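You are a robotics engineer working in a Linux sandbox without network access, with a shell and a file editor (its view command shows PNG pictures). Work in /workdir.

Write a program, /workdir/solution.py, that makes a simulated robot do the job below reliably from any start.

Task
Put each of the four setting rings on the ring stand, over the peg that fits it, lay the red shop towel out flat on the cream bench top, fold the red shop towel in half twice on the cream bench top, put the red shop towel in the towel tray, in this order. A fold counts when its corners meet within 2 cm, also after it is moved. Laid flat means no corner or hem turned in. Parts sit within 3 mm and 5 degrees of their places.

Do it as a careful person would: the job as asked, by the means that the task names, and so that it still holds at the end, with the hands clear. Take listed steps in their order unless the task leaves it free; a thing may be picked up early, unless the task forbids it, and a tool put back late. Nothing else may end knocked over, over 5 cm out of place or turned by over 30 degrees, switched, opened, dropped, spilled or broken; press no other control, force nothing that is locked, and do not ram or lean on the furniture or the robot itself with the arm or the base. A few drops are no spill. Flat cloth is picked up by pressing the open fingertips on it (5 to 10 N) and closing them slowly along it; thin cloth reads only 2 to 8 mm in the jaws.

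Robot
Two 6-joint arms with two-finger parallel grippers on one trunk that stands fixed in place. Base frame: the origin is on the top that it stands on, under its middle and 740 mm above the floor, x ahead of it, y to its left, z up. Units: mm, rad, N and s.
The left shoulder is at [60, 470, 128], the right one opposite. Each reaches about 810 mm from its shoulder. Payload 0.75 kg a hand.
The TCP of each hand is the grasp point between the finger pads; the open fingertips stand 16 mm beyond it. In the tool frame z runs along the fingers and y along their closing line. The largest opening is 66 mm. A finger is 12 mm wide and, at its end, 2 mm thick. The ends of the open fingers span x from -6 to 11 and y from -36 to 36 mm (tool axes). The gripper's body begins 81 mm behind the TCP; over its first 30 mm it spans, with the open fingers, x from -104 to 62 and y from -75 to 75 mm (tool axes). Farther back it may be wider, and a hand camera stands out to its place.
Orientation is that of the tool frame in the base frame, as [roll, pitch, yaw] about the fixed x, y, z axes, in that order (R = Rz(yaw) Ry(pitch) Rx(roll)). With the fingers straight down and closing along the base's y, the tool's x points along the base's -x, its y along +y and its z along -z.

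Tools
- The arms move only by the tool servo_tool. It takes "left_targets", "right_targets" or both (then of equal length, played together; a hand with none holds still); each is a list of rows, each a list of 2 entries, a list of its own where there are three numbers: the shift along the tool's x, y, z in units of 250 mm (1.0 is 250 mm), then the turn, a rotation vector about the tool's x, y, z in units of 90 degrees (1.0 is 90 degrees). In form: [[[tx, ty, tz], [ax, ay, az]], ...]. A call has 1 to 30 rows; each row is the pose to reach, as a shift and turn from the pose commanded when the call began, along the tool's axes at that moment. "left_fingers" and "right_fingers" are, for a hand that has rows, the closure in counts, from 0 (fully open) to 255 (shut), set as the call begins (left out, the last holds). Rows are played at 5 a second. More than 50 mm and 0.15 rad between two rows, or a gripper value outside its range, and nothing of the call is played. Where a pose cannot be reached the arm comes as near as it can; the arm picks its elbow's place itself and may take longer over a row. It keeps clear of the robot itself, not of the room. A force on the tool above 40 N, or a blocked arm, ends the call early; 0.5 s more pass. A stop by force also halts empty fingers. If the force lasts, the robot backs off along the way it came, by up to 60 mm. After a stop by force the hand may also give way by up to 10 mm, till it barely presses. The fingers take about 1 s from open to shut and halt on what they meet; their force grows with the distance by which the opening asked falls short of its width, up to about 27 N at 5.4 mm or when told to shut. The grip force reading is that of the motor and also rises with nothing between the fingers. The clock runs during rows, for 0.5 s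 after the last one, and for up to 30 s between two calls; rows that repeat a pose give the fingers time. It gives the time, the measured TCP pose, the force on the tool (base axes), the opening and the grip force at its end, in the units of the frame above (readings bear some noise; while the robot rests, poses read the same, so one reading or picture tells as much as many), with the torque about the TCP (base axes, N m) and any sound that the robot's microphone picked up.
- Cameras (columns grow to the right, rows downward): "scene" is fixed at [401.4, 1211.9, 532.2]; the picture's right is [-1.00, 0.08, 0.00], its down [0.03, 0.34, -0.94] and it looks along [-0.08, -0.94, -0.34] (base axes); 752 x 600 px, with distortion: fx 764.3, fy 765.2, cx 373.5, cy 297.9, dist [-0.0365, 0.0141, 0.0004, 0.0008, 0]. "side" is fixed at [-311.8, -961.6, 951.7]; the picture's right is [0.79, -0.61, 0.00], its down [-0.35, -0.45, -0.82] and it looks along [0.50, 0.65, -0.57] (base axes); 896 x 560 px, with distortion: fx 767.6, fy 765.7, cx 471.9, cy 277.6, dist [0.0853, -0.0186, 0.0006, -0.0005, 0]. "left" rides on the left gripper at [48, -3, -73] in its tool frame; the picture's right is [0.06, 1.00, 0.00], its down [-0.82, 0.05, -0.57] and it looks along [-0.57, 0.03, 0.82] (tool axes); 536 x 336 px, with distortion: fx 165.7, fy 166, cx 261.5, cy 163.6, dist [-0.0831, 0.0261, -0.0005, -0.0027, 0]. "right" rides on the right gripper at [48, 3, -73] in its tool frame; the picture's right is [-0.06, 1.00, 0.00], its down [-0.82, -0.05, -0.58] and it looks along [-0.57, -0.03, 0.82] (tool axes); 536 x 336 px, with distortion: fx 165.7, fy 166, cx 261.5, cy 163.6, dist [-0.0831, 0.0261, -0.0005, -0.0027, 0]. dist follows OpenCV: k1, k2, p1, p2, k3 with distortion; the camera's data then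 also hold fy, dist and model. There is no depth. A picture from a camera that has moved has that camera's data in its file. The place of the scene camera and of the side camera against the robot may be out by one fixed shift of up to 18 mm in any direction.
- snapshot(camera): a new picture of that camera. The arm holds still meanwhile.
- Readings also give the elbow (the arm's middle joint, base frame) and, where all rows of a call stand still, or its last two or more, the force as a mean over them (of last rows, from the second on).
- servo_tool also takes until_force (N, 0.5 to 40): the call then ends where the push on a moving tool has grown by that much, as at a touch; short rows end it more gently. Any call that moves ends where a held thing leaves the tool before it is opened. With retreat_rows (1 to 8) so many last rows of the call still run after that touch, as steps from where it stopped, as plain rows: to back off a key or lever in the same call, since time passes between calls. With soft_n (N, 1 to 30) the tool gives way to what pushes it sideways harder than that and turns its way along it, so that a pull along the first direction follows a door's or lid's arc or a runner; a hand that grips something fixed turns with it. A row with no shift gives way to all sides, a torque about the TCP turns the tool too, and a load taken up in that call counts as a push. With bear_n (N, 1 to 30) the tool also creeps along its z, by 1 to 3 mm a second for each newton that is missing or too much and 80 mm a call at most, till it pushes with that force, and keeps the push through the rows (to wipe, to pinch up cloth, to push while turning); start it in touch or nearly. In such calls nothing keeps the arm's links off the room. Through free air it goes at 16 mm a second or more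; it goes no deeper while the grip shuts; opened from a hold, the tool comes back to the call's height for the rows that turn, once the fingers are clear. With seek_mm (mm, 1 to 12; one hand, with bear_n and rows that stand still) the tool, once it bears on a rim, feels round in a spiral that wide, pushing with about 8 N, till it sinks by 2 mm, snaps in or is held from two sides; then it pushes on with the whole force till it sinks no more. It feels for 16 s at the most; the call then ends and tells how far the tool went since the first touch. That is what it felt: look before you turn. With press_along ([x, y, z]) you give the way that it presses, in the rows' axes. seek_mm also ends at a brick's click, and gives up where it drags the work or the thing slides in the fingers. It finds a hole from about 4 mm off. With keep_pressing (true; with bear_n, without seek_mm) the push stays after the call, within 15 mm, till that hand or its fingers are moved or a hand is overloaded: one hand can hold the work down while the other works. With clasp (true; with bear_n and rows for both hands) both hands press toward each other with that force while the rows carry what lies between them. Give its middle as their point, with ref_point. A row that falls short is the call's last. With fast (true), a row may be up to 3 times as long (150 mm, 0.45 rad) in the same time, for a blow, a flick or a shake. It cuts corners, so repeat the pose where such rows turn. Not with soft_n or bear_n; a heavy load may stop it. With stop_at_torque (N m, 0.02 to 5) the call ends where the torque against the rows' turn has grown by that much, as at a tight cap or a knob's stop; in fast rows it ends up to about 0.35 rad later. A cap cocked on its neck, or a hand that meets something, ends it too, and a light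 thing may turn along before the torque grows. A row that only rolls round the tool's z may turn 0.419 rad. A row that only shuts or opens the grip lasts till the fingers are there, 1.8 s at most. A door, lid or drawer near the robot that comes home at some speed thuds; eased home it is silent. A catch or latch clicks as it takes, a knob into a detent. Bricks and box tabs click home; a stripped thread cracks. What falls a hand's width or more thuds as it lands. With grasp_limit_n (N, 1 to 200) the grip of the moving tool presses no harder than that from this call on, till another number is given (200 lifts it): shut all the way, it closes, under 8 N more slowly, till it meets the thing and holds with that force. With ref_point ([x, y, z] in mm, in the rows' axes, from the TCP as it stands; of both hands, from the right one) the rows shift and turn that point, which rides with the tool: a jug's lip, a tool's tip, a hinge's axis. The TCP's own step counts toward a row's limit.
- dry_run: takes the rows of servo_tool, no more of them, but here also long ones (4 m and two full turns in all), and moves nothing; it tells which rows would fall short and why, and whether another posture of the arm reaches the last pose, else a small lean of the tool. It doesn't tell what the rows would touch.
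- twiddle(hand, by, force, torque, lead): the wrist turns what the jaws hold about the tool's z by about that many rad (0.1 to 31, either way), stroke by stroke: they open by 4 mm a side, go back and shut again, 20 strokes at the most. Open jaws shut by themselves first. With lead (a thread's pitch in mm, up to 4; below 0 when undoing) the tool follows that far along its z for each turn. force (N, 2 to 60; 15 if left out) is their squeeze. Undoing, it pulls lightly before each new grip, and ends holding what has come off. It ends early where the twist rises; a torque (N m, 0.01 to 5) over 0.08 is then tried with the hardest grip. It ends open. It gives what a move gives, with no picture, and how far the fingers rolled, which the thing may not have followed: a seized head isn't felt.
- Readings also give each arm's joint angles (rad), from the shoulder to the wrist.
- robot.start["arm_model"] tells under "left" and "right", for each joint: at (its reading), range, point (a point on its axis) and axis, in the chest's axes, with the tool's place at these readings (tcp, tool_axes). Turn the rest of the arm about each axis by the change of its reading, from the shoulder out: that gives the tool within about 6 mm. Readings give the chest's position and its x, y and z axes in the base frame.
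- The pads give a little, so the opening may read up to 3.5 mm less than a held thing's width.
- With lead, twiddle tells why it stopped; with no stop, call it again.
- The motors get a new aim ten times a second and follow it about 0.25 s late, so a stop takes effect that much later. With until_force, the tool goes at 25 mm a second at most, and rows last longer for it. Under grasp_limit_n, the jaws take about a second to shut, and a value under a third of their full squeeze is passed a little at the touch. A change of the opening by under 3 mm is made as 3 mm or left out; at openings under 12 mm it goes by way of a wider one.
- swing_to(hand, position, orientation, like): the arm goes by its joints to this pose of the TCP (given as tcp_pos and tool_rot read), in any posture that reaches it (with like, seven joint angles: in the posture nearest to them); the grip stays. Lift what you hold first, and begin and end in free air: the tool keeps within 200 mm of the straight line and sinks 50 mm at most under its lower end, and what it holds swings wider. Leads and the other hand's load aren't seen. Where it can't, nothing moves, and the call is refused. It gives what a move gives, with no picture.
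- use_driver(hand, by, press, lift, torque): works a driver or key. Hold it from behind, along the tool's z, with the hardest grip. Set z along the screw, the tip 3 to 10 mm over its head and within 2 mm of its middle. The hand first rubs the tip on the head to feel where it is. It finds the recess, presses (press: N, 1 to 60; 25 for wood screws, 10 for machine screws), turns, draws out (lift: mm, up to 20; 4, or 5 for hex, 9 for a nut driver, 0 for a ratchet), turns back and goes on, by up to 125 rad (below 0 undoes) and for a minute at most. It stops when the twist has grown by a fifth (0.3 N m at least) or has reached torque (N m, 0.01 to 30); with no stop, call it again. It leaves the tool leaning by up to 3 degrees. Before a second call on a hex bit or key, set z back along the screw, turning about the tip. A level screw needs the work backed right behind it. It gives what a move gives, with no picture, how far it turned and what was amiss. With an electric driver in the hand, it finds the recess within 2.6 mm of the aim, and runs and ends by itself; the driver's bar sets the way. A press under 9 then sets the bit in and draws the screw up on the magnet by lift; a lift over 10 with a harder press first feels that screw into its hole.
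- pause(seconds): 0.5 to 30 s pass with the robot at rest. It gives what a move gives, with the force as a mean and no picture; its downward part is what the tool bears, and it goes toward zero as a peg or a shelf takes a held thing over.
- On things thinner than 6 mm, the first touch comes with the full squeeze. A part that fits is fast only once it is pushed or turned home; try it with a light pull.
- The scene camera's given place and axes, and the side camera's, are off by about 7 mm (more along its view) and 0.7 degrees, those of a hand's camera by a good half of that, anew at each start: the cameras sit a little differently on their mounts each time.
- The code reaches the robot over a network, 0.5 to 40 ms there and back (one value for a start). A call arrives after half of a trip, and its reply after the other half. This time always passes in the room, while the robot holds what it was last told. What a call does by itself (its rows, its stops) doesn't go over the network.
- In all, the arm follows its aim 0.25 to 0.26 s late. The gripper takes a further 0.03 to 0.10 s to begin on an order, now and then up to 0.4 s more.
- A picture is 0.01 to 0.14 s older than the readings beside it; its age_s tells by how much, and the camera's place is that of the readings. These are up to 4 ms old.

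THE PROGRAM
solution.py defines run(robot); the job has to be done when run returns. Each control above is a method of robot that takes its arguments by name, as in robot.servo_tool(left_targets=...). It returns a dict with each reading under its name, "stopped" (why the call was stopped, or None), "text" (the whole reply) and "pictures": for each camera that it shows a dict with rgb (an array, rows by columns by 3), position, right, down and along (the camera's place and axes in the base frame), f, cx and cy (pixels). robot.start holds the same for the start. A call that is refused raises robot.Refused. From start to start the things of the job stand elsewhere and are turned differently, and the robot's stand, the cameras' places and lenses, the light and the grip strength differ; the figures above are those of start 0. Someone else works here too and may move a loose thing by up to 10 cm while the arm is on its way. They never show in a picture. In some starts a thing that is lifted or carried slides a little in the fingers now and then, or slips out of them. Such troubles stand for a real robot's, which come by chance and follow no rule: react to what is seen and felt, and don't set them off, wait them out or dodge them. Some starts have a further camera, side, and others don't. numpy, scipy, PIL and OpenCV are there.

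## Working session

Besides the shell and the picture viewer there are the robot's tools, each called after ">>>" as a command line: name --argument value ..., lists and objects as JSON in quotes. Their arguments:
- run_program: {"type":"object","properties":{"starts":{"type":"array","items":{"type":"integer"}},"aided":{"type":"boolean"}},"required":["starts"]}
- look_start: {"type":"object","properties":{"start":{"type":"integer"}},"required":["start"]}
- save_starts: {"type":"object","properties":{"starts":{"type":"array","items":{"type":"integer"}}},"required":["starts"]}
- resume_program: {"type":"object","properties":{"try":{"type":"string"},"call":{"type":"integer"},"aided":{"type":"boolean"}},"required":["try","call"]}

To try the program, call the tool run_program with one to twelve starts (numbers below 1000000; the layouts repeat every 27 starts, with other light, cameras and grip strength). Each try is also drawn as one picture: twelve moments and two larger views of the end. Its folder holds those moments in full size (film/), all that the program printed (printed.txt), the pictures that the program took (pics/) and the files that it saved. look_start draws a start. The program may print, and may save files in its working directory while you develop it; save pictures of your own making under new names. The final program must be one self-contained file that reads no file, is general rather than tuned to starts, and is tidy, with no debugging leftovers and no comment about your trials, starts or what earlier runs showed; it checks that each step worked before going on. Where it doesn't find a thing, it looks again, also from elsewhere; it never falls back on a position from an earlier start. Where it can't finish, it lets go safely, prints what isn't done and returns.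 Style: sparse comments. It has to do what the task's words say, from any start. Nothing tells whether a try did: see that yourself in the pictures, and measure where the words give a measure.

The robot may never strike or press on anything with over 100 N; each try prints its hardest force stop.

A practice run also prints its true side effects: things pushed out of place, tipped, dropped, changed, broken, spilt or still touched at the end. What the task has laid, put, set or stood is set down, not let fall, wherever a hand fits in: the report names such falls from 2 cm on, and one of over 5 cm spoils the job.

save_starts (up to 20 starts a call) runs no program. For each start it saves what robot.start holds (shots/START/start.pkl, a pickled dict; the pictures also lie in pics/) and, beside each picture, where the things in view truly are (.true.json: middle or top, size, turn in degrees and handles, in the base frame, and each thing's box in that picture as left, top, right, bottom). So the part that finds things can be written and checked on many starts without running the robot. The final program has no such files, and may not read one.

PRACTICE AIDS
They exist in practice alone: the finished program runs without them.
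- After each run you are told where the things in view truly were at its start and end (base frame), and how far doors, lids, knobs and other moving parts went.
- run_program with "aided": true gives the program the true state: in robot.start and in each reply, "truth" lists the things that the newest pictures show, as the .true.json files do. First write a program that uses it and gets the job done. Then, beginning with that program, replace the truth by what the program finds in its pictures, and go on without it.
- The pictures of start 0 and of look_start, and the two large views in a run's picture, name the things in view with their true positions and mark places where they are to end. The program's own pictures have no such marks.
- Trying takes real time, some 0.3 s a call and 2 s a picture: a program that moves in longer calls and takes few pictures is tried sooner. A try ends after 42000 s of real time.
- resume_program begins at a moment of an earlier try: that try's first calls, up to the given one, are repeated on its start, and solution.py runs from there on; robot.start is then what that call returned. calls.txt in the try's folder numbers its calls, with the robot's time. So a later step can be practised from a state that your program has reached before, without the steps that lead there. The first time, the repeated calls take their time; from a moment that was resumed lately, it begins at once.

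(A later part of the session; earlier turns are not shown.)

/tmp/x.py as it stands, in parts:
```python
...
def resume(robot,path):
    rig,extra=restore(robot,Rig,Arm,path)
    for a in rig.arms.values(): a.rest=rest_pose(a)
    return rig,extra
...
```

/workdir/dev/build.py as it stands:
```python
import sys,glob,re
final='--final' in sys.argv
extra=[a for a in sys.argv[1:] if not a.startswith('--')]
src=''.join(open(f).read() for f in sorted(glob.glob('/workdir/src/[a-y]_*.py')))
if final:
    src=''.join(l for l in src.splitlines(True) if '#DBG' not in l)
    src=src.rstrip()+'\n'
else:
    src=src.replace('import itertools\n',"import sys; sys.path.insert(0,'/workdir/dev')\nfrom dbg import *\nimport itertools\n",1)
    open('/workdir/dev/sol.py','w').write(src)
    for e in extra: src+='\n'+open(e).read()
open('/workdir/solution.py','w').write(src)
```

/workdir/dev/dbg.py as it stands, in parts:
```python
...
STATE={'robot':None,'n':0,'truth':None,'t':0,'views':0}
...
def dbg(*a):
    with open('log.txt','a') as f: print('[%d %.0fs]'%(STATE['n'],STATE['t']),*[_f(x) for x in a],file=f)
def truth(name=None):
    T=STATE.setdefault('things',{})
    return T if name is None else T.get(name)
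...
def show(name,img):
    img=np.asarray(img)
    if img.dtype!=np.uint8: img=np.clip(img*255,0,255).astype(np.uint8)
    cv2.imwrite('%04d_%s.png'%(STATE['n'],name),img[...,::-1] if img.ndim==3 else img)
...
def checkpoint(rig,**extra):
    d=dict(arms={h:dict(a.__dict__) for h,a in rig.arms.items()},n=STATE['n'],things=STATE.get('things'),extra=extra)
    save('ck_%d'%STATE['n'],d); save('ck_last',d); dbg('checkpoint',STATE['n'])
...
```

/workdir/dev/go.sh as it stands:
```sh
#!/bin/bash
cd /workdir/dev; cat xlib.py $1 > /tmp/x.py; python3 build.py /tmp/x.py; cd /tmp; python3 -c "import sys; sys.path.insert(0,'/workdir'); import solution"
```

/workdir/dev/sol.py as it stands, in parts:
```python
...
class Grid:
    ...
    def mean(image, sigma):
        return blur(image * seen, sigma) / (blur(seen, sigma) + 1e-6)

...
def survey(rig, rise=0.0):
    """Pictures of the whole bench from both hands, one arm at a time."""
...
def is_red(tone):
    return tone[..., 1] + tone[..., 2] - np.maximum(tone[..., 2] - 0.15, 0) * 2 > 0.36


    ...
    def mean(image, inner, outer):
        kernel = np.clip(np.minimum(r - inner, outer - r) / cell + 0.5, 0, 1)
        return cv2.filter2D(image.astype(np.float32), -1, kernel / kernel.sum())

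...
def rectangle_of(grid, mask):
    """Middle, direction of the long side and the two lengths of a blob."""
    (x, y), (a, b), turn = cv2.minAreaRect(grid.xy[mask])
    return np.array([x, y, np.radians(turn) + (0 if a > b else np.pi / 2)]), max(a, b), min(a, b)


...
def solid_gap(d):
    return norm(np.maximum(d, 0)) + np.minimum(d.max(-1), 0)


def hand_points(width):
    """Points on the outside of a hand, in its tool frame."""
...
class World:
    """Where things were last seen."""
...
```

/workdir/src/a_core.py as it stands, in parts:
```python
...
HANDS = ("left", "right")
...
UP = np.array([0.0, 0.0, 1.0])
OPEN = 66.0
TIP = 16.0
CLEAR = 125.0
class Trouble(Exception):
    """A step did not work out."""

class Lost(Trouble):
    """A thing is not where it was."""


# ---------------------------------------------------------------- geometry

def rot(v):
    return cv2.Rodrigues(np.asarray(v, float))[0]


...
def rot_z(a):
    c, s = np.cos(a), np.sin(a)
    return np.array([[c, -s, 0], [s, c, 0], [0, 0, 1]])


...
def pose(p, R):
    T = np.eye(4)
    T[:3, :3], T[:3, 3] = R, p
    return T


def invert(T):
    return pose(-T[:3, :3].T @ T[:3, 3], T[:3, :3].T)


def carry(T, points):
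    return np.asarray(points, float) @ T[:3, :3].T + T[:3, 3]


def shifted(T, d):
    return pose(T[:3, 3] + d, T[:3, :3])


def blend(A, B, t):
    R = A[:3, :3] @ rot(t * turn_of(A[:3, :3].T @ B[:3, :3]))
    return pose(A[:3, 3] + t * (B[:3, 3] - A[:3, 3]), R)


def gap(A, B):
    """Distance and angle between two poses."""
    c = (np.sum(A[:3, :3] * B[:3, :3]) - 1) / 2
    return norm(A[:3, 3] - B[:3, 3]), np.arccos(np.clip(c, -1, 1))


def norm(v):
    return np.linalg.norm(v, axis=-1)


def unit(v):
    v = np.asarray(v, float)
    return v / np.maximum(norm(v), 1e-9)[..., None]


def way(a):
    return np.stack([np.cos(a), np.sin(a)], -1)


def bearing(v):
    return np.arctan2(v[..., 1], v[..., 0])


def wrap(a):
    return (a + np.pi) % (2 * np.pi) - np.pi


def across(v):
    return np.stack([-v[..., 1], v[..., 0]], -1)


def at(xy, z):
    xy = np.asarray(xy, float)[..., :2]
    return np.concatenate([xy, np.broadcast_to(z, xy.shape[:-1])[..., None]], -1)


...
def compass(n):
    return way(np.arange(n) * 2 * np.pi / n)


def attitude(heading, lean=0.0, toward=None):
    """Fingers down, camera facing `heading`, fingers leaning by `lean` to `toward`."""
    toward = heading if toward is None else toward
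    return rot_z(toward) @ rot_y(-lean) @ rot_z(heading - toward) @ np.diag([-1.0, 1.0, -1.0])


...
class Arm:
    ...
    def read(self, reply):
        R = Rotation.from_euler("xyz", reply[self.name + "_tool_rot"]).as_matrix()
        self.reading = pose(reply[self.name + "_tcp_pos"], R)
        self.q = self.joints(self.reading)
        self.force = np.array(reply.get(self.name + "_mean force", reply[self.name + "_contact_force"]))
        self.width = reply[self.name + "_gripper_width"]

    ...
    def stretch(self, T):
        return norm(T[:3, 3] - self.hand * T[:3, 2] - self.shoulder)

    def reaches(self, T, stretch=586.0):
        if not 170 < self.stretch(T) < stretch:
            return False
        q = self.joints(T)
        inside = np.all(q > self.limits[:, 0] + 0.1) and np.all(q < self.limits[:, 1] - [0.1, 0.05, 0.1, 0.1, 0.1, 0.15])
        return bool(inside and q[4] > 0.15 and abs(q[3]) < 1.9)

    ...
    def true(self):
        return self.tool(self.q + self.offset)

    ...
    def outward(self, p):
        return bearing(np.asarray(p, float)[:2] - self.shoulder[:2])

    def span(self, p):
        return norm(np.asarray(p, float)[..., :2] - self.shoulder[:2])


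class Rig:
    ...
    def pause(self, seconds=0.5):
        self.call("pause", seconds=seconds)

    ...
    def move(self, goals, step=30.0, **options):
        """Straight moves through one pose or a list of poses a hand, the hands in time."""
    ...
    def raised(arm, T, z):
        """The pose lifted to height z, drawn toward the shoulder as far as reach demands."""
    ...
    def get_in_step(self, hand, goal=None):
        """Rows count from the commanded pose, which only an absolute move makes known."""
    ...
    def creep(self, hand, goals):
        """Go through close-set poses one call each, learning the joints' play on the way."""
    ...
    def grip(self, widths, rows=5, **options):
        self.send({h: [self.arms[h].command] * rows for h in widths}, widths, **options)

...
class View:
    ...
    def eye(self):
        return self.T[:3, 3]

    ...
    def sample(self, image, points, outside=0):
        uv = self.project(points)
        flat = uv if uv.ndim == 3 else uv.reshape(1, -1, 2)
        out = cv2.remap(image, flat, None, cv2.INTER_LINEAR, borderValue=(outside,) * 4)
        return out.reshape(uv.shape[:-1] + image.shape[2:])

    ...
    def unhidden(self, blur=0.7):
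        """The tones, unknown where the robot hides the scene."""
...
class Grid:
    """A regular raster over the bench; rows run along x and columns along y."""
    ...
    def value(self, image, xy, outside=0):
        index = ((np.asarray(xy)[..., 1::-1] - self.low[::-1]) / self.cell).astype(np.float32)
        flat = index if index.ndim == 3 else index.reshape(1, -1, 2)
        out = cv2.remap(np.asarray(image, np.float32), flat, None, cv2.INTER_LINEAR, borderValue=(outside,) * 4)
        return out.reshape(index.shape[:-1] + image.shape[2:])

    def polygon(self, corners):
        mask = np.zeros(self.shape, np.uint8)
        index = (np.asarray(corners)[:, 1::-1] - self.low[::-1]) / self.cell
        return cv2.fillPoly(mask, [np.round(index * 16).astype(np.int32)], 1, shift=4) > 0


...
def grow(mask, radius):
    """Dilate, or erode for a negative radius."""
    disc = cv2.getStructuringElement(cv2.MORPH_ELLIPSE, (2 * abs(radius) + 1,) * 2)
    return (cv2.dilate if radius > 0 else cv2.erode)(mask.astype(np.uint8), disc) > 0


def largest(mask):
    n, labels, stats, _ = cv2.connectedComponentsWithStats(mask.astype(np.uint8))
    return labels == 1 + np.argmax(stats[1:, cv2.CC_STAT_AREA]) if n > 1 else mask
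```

View /tmp/m.png

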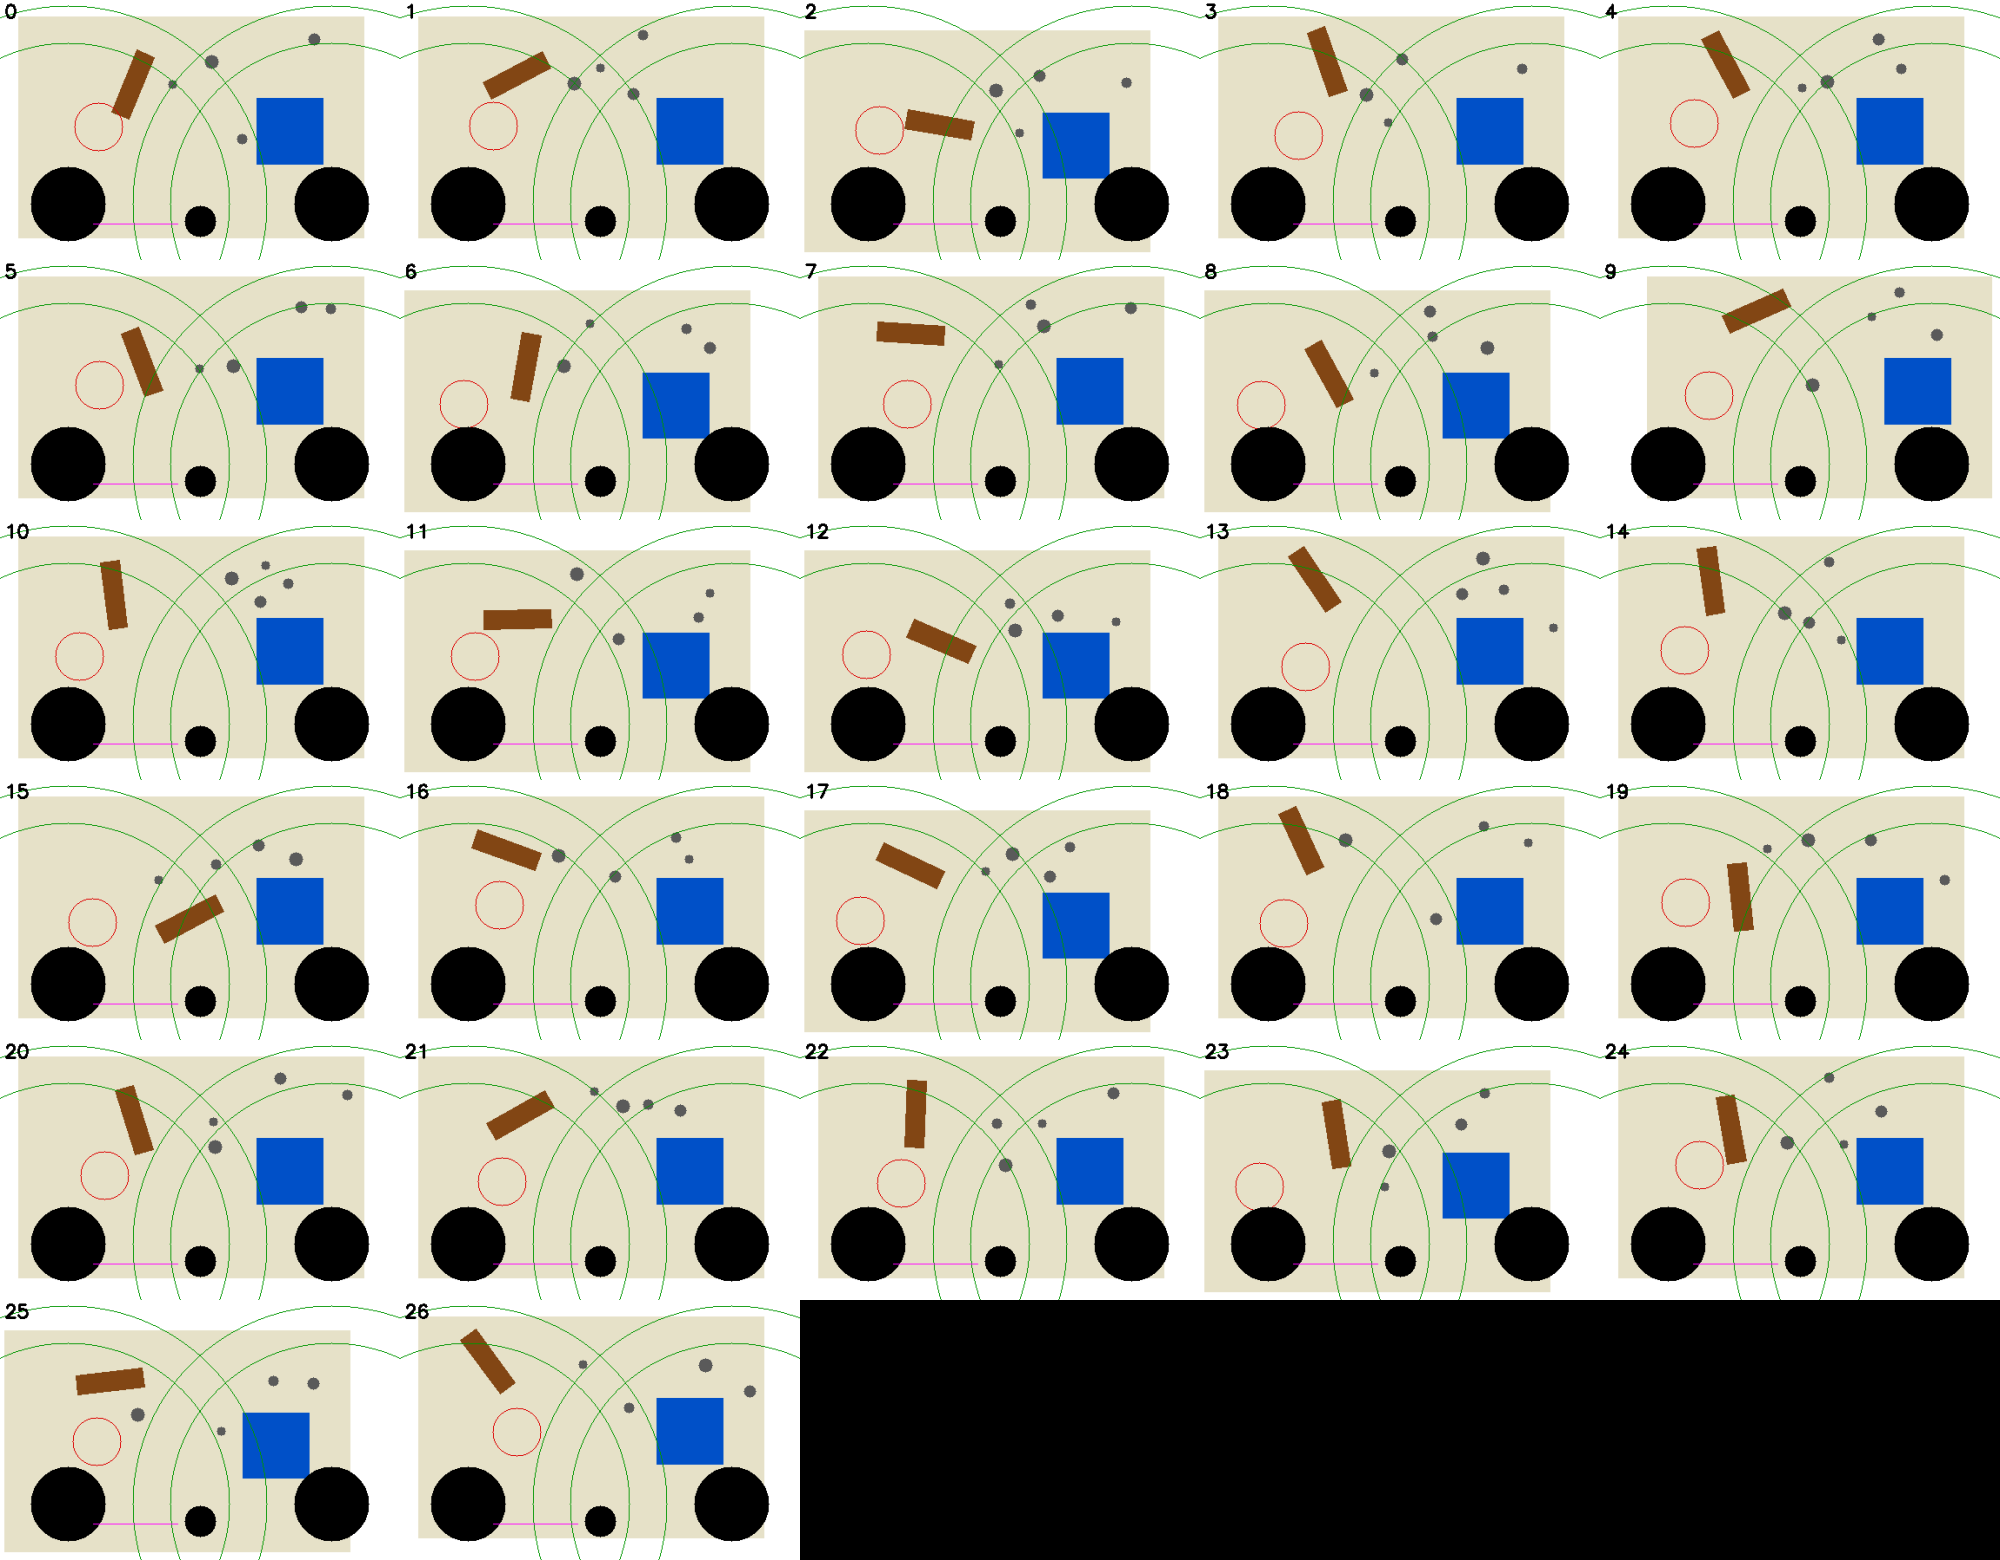

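```bash
cd /workdir && cat > src/e_shape.py <<'E'
# ---------------------------------------------------------------- the towel's outline

SIDE = 308.0


class Shape:
    """The towel as seen from above, with the four-cornered figure that fits it best."""

    def __init__(self, views, world, z=2.0):
        grid = Grid(world.low, world.high, 1.5)
        points, total, weights = grid.points(z), 0.0, 1e-12
        for view in views:
            tone = view.sample(view.unhidden(0.5), points, np.nan)
            weight = np.isfinite(tone[..., 0]) * (view.eye[2] / norm(points - view.eye)) ** 10 / view.eye[2] ** 2
            total, weights = total + np.nan_to_num(tone) * weight[..., None], weights + weight
        mask = largest(grow(grow(is_red(total / weights[..., None]), 2), -2))
        if mask.sum() * grid.cell ** 2 < 4000:
            raise Lost("can't see the towel")
        rim = max(cv2.findContours(mask.astype(np.uint8), cv2.RETR_EXTERNAL, cv2.CHAIN_APPROX_NONE)[0], key=len)
        self.rim = grid.place(rim[:, 0, ::-1])
        self.grid, self.mask = grid, grid.polygon(self.rim)
        self.inside = grid.xy[self.mask]
        self.centre, self.area = self.inside.mean(0), len(self.inside) * (grid.cell / SIDE) ** 2
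        turn = rectangle_of(grid, self.mask)[0][2]
        self.corners = np.array([self.extreme(way(turn + (k + 0.5) * np.pi / 2)) for k in range(4)])
        self.sides = [Side(self.rim, self.corners[k - 1], self.corners[k]) for k in range(4)]
        dbg_shape(self, total / weights[..., None])  #DBG

    def extreme(self, direction):
        reach = self.rim @ direction
        return self.rim[reach > reach.max() - 1.2].mean(0) + 2 * direction

    def side(self, direction):
        return max(self.sides, key=lambda side: side.out @ direction)

    def depth(self, xy):
        inner = cv2.distanceTransform(self.mask.astype(np.uint8), cv2.DIST_L2, 5) * self.grid.cell
        return self.grid.value(inner, xy)

    def tip(self, direction):
        """The outermost point that way, and the direction from it into the cloth."""
        point = self.extreme(direction)
        return point, unit(self.inside[norm(self.inside - point) < 70].mean(0) - point)

    def misfit(self, direction, long, wide):
        """By how many mm it differs from a rectangle that is `long` in that direction."""
        wrong = [side.length - (long if abs(side.along @ direction) > 0.7 else wide) for side in self.sides]
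        diagonals = norm(self.corners[:2] - self.corners[2:])
        return max(np.abs(wrong).max(), max(side.bow for side in self.sides), np.ptp(diagonals) / 2)


class Side:
    """A stretch of the outline between two corners, counterclockwise."""

    def __init__(self, rim, start, end):
        self.start, self.length, self.along = start, norm(end - start), unit(end - start)
        self.out = -across(self.along)
        self.s, self.t = (rim - start) @ self.along, (rim - start) @ self.out
        self.bow = max(abs(self.offset(s)) for s in np.linspace(0.04, 0.96, 24) * self.length)

    def offset(self, s):
        near = np.abs(self.s - s) < 2
        return self.t[near].max() if near.any() else -SIDE

    def point(self, s, inset):
        t = np.median([self.offset(s + d) for d in (-14, -7, 0, 7, 14)])
        return self.start + s * self.along + (t - inset) * self.out

    def middle(self, inset):
        """Halfway between the neighbouring sides."""
        s = self.s[(self.t < -10) & (self.t > -45)]
        ends = [part for part in (s[s < self.length / 4], s[s > self.length * 3 / 4]) if len(part)]
        return self.point(np.mean([np.median(e) for e in ends]) if len(ends) == 2 else self.length / 2, inset)


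# middle and half size of the parts of a hand, in its tool frame
HAND_BOXES = np.array([[0, 0, -7, 9, 40, 23], [0, 0, -55, 20, 60, 26], [0, 0, -96, 35, 75, 15],
                       [-62, 0, -115, 63, 25, 35], [32, 0, -90, 32, 20, 25], [0, 0, -185, 42, 42, 75]], float)
HAND_CLOUD = np.vstack([box[:3] + box[3:] * list(itertools.product((-1, 0, 1), repeat=3)) for box in HAND_BOXES])


def hand_gap(A, B):
    """Room between two hands."""
    clouds = np.vstack([carry(invert(A) @ B, HAND_CLOUD), carry(invert(B) @ A, HAND_CLOUD)])
    return solid_gap(np.abs(clouds[:, None] - HAND_BOXES[:, :3]) - HAND_BOXES[:, 3:]).min()


def tip_pose(point, R):
    return pose(np.asarray(point, float) - TIP * R[:, 2], R)


def tip_of(T):
    return carry(T, [0, 0, TIP])


def reaching(arm, point, R):
    """The fingertips at a point, leaning out from the shoulder as far as reach demands."""
    axis = at(across(way(arm.outward(point))), 0)
    for lean in np.arange(0, 1.5, 0.02):
        T = tip_pose(point, rot(-lean * axis) @ R)
        if arm.stretch(T) < 580:
            break
    return T


def drape(length, travel, low):
    """Distances and heights that bring hanging cloth down while its lower end is kept dragging."""
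    t = np.linspace(0, 1, 9)
    return zip(length * np.sin(t * np.pi / 2) + (travel - length) * t, low + (length - low) * np.cos(t * np.pi / 2))


E
cat > src/f_towel.py <<'E'
# ---------------------------------------------------------------- the towel

AHEAD, LEFT = np.eye(2)
SIGN = {"left": 1.0, "right": -1.0}
OTHER = {"left": "right", "right": "left"}
FACING = {h: -SIGN[h] * np.pi / 2 for h in HANDS}


class Towel:
    """Spreads the towel by its corners, then folds it by lifting each fold line and laying it down."""

    def __init__(self, rig, world, place):
        self.rig, self.world, self.arms = rig, world, rig.arms
        self.place = place
        self.held = set()

    # ---- looking

    def look(self, centre, hands=HANDS, back=215.0, height=225.0, z=2.0):
        goals = {}
        for h in hands:
            point = np.array([np.clip(centre[0], 170, 450), np.clip(centre[1] + SIGN[h] * back, -600, 600)])
            heading = FACING[h] if SIGN[h] * point[1] < 330 else self.arms[h].outward(centre)
            goals[h] = reaching(self.arms[h], at(point, height), attitude(heading, -0.45))
        self.rig.travel(goals, floor=CLEAR, widths={h: OPEN for h in hands})
        return Shape([self.rig.look(h) for h in hands], self.world, z)

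    def search(self):
        self.park(HANDS)
        return Shape(survey(self.rig), self.world, 10.0)

    def park(self, hands):
        self.rig.travel({h: self.arms[h].rest for h in hands}, floor=CLEAR, rest=0)

    # ---- taking hold and letting go

    def room(self, T, width):
        return self.world.gap(carry(T, hand_points(width)), ["towel"]).min()

    def can_pinch(self, hand, T, width, other=None):
        return (self.arms[hand].reaches(T, 588) and self.room(T, width) > 7
                and (other is None or hand_gap(T, other) > 15))

    def single_pinch(self, hand, point, heading, width, turns=(0.0,)):
        """The most upright pose at that point with both fingertips level, and its cost."""
        arm, other = self.arms[hand], self.arms[OTHER[hand]].true if self.held else None
        options = [(2 * abs(lean) + abs(turn) + 0.15 * abs(wrap(heading + turn + flip - arm.outward(point))),
                    heading + turn + flip, lean)
                   for turn in turns for flip in (0, np.pi) for lean in (0, 0.12, -0.12, 0.25, -0.25, 0.4, 0.55, 0.7)]
        for cost, turned, lean in sorted(options):
            T = tip_pose(at(point, 0), attitude(turned, lean))
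            if self.can_pinch(hand, T, width, other):
                return cost, T
        return np.inf, None

    def pair_pinch(self, a, b, width):
        """Poses for both hands at two points, closing across the line between them."""
        options = []
        for points in ({"left": a, "right": b}, {"left": b, "right": a}):
            line = unit(points["right"] - points["left"])
            if line[1] > 0.45:
                continue
            choices = {}
            for h in HANDS:
                poses = [(abs(lean) + 0.2 * flip / np.pi,
                          tip_pose(at(points[h], 0), attitude(bearing(SIGN[h] * line) + flip, lean)))
                         for flip in (0, np.pi) for lean in (0, 0.1, -0.1, 0.2, -0.2, 0.3, -0.3, 0.4, 0.5, 0.6)]
                choices[h] = [(cost + 0.01 * max(self.arms[h].stretch(T) - 570, 0), T)
                              for cost, T in poses if self.can_pinch(h, T, width)]
            options += [(c + d + max(c, d), A, B) for c, A in choices["left"] for d, B in choices["right"]]
        for _, A, B in sorted(options, key=lambda option: option[0]):
            if hand_gap(A, B) > 18:
                return {"left": A, "right": B}
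        return None

    def aside(self, hand, T):
        """The same attitude, higher and on that arm's own side."""
        return self.rig.raised(self.arms[hand], shifted(T, at(SIGN[hand] * 90 * LEFT, 0)), 110)

    def bear(self, widths, force, rows):
        down = unit(np.sum([-self.arms[h].true[2, :3] for h in widths], 0))
        self.rig.grip(widths, rows=rows, bear_n=force, press_along=down.tolist())

    def gather(self, poses, width, force, high=3.0, least=1.0):
        """Press the open fingertips on the cloth and shut them along it."""
        rig, opening = self.rig, {h: width for h in poses}
        above = {h: rig.raised(self.arms[h], T, T[2, 3] + high + 40) for h, T in poses.items()}
        if len(poses) == 2:
            rig.travel({h: self.aside(h, T) for h, T in poses.items()}, floor=110, widths=opening, rest=0)
            rig.move({h: [rig.raised(self.arms[h], T, 75), T] for h, T in above.items()}, rest=0)
        else:
            rig.travel(above, floor=CLEAR, widths=opening, rest=0)
        for h, T in poses.items():
            rig.creep(h, [shifted(T, (high + z) * UP) for z in (24, 13, 6, 1)])
        self.held |= set(poses)
        self.bear(opening, force, 8)
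        dbg_pinch('pressed', rig, poses)  #DBG
        self.bear({h: 0 for h in poses}, force, 6)
        dbg_pinch('shut', rig, poses)  #DBG
        if min(self.arms[h].width for h in poses) < least:
            self.bear(opening, force, 4)
            self.withdraw(poses)
            raise Missed("the fingers didn't catch the towel")
        for h in poses:
            rig.get_in_step(h, shifted(poses[h], 14 * UP))

    def withdraw(self, hands):
        self.held -= set(hands)
        rig, goals = self.rig, {}
        for h in hands:
            T = self.arms[h].true
            clear = shifted(T, 45 * unit(UP - T[:3, 2]))
            goals[h] = [rig.raised(self.arms[h], T, clear[2, 3]) if not self.arms[h].reaches(clear) else clear]
        rig.move(goals, step=10, rest=0)
        if len(goals) == 2:
            rig.move({h: self.aside(h, g[0]) for h, g in goals.items()}, rest=0)

    def release(self, hands, width=24.0):
        self.rig.grip({h: width for h in hands}, rows=4)
        self.withdraw(hands)

    def lowest(self, hand, xy, R):
        """How far down the fingertips can go there."""
        return next((z for z in (14.0, 35.0) if self.room(reaching(self.arms[hand], at(xy, z), R), 40) > 12), 58.0)

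    def let_go(self):
        """After trouble: lower what is still held and open both hands."""
        for h in sorted(self.held):
            arm = self.arms[h]
            point = tip_of(arm.true)
            R = attitude(bearing(-arm.true[:2, 0]))
            try:
                if arm.width > 0.5 and point[2] > 60:
                    self.rig.move({h: reaching(arm, at(point, self.lowest(h, point, R)), R)}, step=20)
                self.release([h], 40)
            except Trouble:
                self.rig.pause()
        self.held = set()

    def sweep(self, origins, attitudes, direction, path, step=20.0):
        """Carry the hands in step through distances along a direction and heights."""
        path = list(path)
        self.rig.move({h: [reaching(self.arms[h], at(p + s * direction, z), attitudes[h]) for s, z in path]
                       for h, p in origins.items()}, step=step)

    def abreast(self, x, apart):
        return {h: np.array([x, self.place[1] + SIGN[h] * apart / 2]) for h in HANDS}

    def hoist(self, origins, attitudes, height):
        """Lift, and bring the hands over these points on the way."""
        goals = {}
        for h, p in origins.items():
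            arm = self.arms[h]
            start, R = tip_of(arm.true), attitudes[h]
            turns = [blend(pose(0, arm.true[:3, :3]), pose(0, R), t)[:3, :3] for t in (0.0, 0.3, 0.65, 1.0)]
            goals[h] = [reaching(arm, at(start[:2] + t * (p - start[:2]), max(start[2], share * height)), turn)
                        for t, share, turn in zip((0.03, 0.3, 0.65, 1.0), (0.3, 0.75, 0.95, 1.0), turns)]
        self.rig.move(goals, step=25)

    # ---- spreading

    def take_anywhere(self, shape):
        """Pinch up a piece near the outline with whichever hand does it better."""
        options = []
        for direction in compass(16):
            point, inward = shape.tip(direction)
            spot = point + 55 * inward
            for h in HANDS:
                cost, T = self.single_pinch(h, spot, bearing(inward), 46, (0.0, 0.5, -0.5))
                options.append((cost + (h == "right") + 0.01 * norm(point - shape.centre)
                                + 0.05 * max(30 - shape.depth(spot), 0), h, T))
        cost, hand, T = min(options, key=lambda option: option[0])
        if T is None:
            raise Trouble("the towel is out of reach")
        self.park([OTHER[hand]])
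        self.gather({hand: T}, 46, 6, high=10)
        return hand

    def trail(self, hand):
        """Let the towel hang from one hand and draw it out along the bench; a corner comes last."""
        direction = SIGN[hand] * LEFT
        end = np.array([self.place[0] - 50, self.place[1] + (260 if hand == "left" else -130)])
        R = attitude(FACING[hand], 0.3)
        self.hoist({hand: end - 460 * direction}, {hand: R}, 430)
        self.sweep({hand: end}, {hand: R}, direction,
                   [(-380, 370), (-230, 230), (-110, 115), (-30, 58), (0, self.lowest(hand, end, R))], 25)
        return -direction

    def take_tip(self, hand, shape, direction):
        point, inward = shape.tip(direction)
        for inset in (48, 70, 100):
            T = self.single_pinch(hand, point + inset * inward, bearing(inward), 42, (0.0, 0.3, -0.3, 0.6, -0.6))[1]
            if T is not None:
                return self.gather({hand: T}, 42, 6, high=5)
        raise Trouble("the towel's corner is out of reach")

    def lay_between(self):
        """Let the towel hang between the hands and draw it out away from the robot."""
        apart = norm(tip_of(self.arms["left"].true) - tip_of(self.arms["right"].true))
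        attitudes = {h: attitude(FACING[h], 0.5) for h in HANDS}
        ends = self.abreast(480.0, apart)
        dbg('apart', apart)  #DBG
        self.hoist(self.abreast(105.0, apart), attitudes, 305)
        low = max(self.lowest(h, ends[h], attitudes[h]) for h in HANDS)
        self.sweep(ends, attitudes, AHEAD, [(-300, 270), (-180, 170), (-80, 85), (-25, 58), (0, low)])
        return -AHEAD

    def unfurl(self, shape):
        """Change grips to the corner that trails until two neighbouring corners are held."""
        holder = self.take_anywhere(shape)
        behind = self.trail(holder)
        for turn in range(5):
            free = OTHER[holder]
            centre = tip_of(self.arms[holder].true)[:2] + 260 * behind if not turn else self.place + [40, 0]
            for attempt in range(3):
                shape = self.look(centre, [free], 215 if turn else 190)
                hem = shape.side(behind)
                if turn and shape.area > 0.6 and hem.length > 235 and hem.bow < 20 and hem.out @ behind > 0.9:
                    return self.release([holder], 40)
                try:
                    self.take_tip(free, shape, behind)
                    break
                except Missed:
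                    if attempt == 2:
                        raise
            behind = self.lay_between()
            self.release([holder], 40)
            holder = free
        self.release([holder], 40)

    def lay_by_hem(self, hem):
        """Lift the towel by one hem, lay it out, and smooth the pinches away by opening on them."""
        poses = self.pair_pinch(hem.point(HEM_EAR, HEM_INSET), hem.point(hem.length - HEM_EAR, HEM_INSET), 42)
        if poses is None:
            raise Trouble("the towel's hem is out of reach")
        self.gather(poses, 42, 8)
        apart = norm(tip_of(poses["left"]) - tip_of(poses["right"]))
        attitudes = self.straightened(poses)
        direction = AHEAD * np.sign(hem.out[0])
        ends = self.abreast(self.place[0] + direction[0] * (SIDE / 2 - 48), apart)
        travel = 390.0 if direction[0] < 0 else ends["left"][0] - 85
        starts = {h: p - travel * direction for h, p in ends.items()}
        self.hoist(starts, attitudes, 300)
        self.sweep(starts, attitudes, direction, drape(272, travel, 8))
        self.bear({h: 0 for h in HANDS}, 6, 5)
        self.bear({h: 46 for h in HANDS}, 6, 5)
        self.withdraw(HANDS)

    @staticmethod
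    def straightened(poses):
        """The attitudes once the line between the hands runs along y."""
        turn = rot_z(np.pi / 2 - bearing(poses["left"][:2, 3] - poses["right"][:2, 3]))
        return {h: turn @ T[:3, :3] for h, T in poses.items()}

    def spread(self, shape):
        """Gives the towel's outline once it lies flat."""
        last = AHEAD
        for attempt in range(9):
            dbg('spread', attempt, 'area', shape.area, 'misfit', shape.misfit(AHEAD, SIDE, SIDE))  #DBG
            if shape.misfit(AHEAD, SIDE, SIDE) < 12 + attempt and abs(shape.side(AHEAD).out[1]) < 0.35:
                return shape
            hems = [(side.length - 3 * side.bow - 25 * side.out @ last, k)
                    for k, side in enumerate(shape.sides) if abs(side.out[0]) > 0.6]
            score, k = max(hems, default=(0, 0))
            try:
                if shape.area > 0.6 and score > 200:
                    last = shape.sides[k].out
                    self.lay_by_hem(shape.sides[k])
                else:
                    last = AHEAD
                    self.unfurl(shape)
            except Trouble as trouble:
                dbg('TROUBLE', trouble)  #DBG
                self.let_go()
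            dbg_keep(self, 'spread')  #DBG
            shape = self.look(self.place + [40 * (last is AHEAD), 0])
        raise Trouble("the towel doesn't lie flat")

    # ---- folding

    def pinch_fold(self, shape, spots, width, force, high, least):
        """Take both ends of a fold line, looking anew after a miss."""
        for attempt in range(4):
            poses = self.pair_pinch(*spots(shape), width + 4 * attempt)
            if poses is None:
                raise Trouble("the fold line is out of reach")
            try:
                self.gather(poses, width + 4 * attempt, force + attempt, high, least)
                return poses
            except Missed:
                shape = self.look(shape.centre)
        raise Trouble("can't pinch the fold line")

    def first_fold(self, shape):
        poses = self.pinch_fold(shape, lambda s: (s.side(LEFT).middle(14), s.side(-LEFT).middle(14)), 44, 8, 3, 1.0)
        attitudes = self.straightened(poses)
        starts = self.abreast(115.0, norm(tip_of(poses["left"]) - tip_of(poses["right"])))
        self.hoist(starts, attitudes, 170)
        self.sweep(starts, attitudes, AHEAD, drape(150, 250, 12))
        self.release(HANDS)
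        return self.look(np.array([310.0, self.place[1]]))

    def second_fold(self, shape):
        poses = self.pinch_fold(shape, lambda s: (s.side(-AHEAD).middle(14), s.side(AHEAD).middle(17)), 50, 10, 4, 3.0)
        attitudes = {h: T[:3, :3] for h, T in poses.items()}
        line = unit(tip_of(poses["left"]) - tip_of(poses["right"]))[:2]
        direction = -across(line) * np.sign(line[0])
        starts = {h: tip_of(T)[:2] - 105 * direction for h, T in poses.items()}
        self.hoist(starts, attitudes, 170)
        self.sweep(starts, attitudes, direction, drape(147, 225, 14))
        self.release(HANDS)
        return self.look(shape.centre + 65 * direction, back=195, height=170, z=5)

    def stow(self, shape):
        """Take the folded towel by its last crease and lay it in the tray."""
        world = self.world
        hand = min(HANDS, key=lambda h: self.arms[h].span(world.tray))
        crease = shape.side(-LEFT)
        T = self.single_pinch(hand, crease.middle(7), bearing(crease.along), 42)[1]
        if T is None:
            raise Trouble("the folded towel is out of reach")
        # tilted so that the outer finger runs on the bench
        tilt = rot(0.12 * at(crease.along, 0)) @ T[:3, :3]
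        self.park([OTHER[hand]])
        self.gather({hand: tip_pose(tip_of(T), tilt)}, 42, 7, high=5, least=3.0)
        direction = max(way(world.tray[2] + np.arange(4) * np.pi / 2), key=lambda d: d @ crease.out)
        R = rot_z(bearing(direction) - bearing(crease.out)) @ attitude(bearing(-T[:2, 0]))
        start = world.tray[:2] - 104 * direction
        self.sweep({hand: tip_of(T)[:2]}, {hand: R}, -crease.out, [(20, 70), (70, 130), (90, 195)], 18)
        self.sweep({hand: start}, {hand: R}, direction, [(0, 195), (0, 160)], 18)
        self.sweep({hand: start}, {hand: R}, direction, [(s, z + 4) for s, z in drape(143, 180, 16)], 16)
        self.release([hand])
        return self.look(world.tray[:2], [hand], back=-110, height=170, z=9)


E
python3 - <<'E'
s=open('/workdir/src/a_core.py').read()
s=s.replace('''class Lost(Trouble):
    """A thing is not where it was."""
''','''class Lost(Trouble):
    """A thing is not where it was."""


class Missed(Trouble):
    """The fingers shut on nothing."""
''')
open('/workdir/src/a_core.py','w').write(s)
s=open('/workdir/src/f_towel.py').read()
s=s.replace('FACING = {h: -SIGN[h] * np.pi / 2 for h in HANDS}\n','FACING = {h: -SIGN[h] * np.pi / 2 for h in HANDS}\nHEM_EAR, HEM_INSET = 50.0, 27.0\n')
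open('/workdir/src/f_towel.py','w').write(s)
E
cat >> dev/dbg.py <<'E'
def corners():
    t=truth('red shop towel'); return np.array(t['own_corners']) if t else np.zeros((4,3))
def dbg_shape(s,tone):
    if STATE.get('robot') is None: return
    C=corners(); t=truth('red shop towel') or {}
    dbg('shape area %.2f'%s.area,'len',[int(x.length) for x in s.sides],'bow',[int(x.bow) for x in s.sides],'corners',s.corners.round().astype(int).tolist(),'| true',C.astype(int).tolist(),t.get('lies_open'),t.get('top_z'))
    im=np.clip(np.exp(tone[...,:1]+np.stack([tone[...,1]*2-tone[...,2],-tone[...,1]-tone[...,2],tone[...,2]*2-tone[...,1]],-1)/3)*190,0,255).astype(np.uint8)
    im=np.ascontiguousarray(im); px=lambda p: tuple(np.round((np.array(p)[1::-1]-s.grid.low[::-1])/s.grid.cell).astype(int).tolist())
    for c in s.corners: cv2.circle(im,px(c),3,(0,0,255),1)
    for c in C: cv2.circle(im,px(c),2,(0,255,0),-1)
    j,i=px(s.centre); im=cv2.copyMakeBorder(im,170,170,170,170,0)[i:i+340,j:j+340]
    show('shape',im[::-1,::-1])
def dbg_pinch(what,rig,poses):
    for h,T in poses.items():
        a=rig.arms[h]; tip=lambda T:T[:3,3]+16*T[:3,2]; d=tip(a.true)-tip(T)
        dbg(' ',what,h,'at',tip(T)[:2].round(),'err',d.round(1),'closing %.1f'%(d@T[:3,1]),'lean %.2f'%np.arccos(-T[2,2]),'F',a.force[2],'w',a.width)
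def dbg_keep(t,what):
    checkpoint(t.rig,world=t.world.__dict__,place=t.place,what=what)
E
cat > dev/x_t1.py <<'E'
def stage(T,what):
    C=corners(); D=norm(C[:,None]-C[None]); D2=norm(C[:,None,:2]-C[None,:,:2])
    dbg('STAGE',what,C.astype(int).tolist(),'nearest',np.sort(D,1)[:,1].round(),'max3 %.0f max2 %.0f'%(D.max(),D2.max())); dbg_keep(T,what)
def cloth(rig,world,shape=None):
    place=np.array([260.0,world.tray[1]+117.5+154+35]); place[1]=max(place[1],5)
    T=Towel(rig,world,place)
    try:
        shape=T.spread(shape or T.search()); stage(T,'flat')
        shape=T.first_fold(shape); stage(T,'fold1')
        shape=T.second_fold(shape); stage(T,'fold2')
        shape=T.stow(shape); stage(T,'tray')
    except Trouble as t: dbg('FAILED',t); print(t); T.let_go()
def run(robot):
    rig,x=resume(robot,RUN); world=World(rig.arms); world.__dict__.update(x['world'])
    cloth(rig,world)
E
ls runs/021_start*/ck_*; (echo "RUN='021_start21/ck_last'"; cat dev/x_t1.py) > dev/x_tmp.py; dev/go.sh x_tmp.py; tail -1 runs/021_start21/log.txt
```

```text
runs/021_start0/ck_210.pkl
runs/021_start0/ck_66.pkl
runs/021_start0/ck_last.pkl
runs/021_start12/ck_222.pkl
runs/021_start12/ck_66.pkl
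runs/021_start12/ck_last.pkl
runs/021_start14/ck_193.pkl
runs/021_start14/ck_66.pkl
runs/021_start14/ck_last.pkl
runs/021_start15/ck_172.pkl
runs/021_start15/ck_66.pkl
runs/021_start15/ck_last.pkl
runs/021_start2/ck_206.pkl
runs/021_start2/ck_66.pkl
runs/021_start2/ck_last.pkl
runs/021_start21/ck_224.pkl
runs/021_start21/ck_66.pkl
runs/021_start21/ck_last.pkl
runs/021_start3/ck_200.pkl
runs/021_start3/ck_66.pkl
runs/021_start3/ck_last.pkl
runs/021_start5/ck_220.pkl
runs/021_start5/ck_66.pkl
runs/021_start5/ck_last.pkl
runs/021_start7/ck_322.pkl
runs/021_start7/ck_66.pkl
runs/021_start7/ck_last.pkl
runs/021_start9/ck_278.pkl
runs/021_start9/ck_66.pkl
runs/021_start9/ck_last.pkl
[224 338s] checkpoint 224
```

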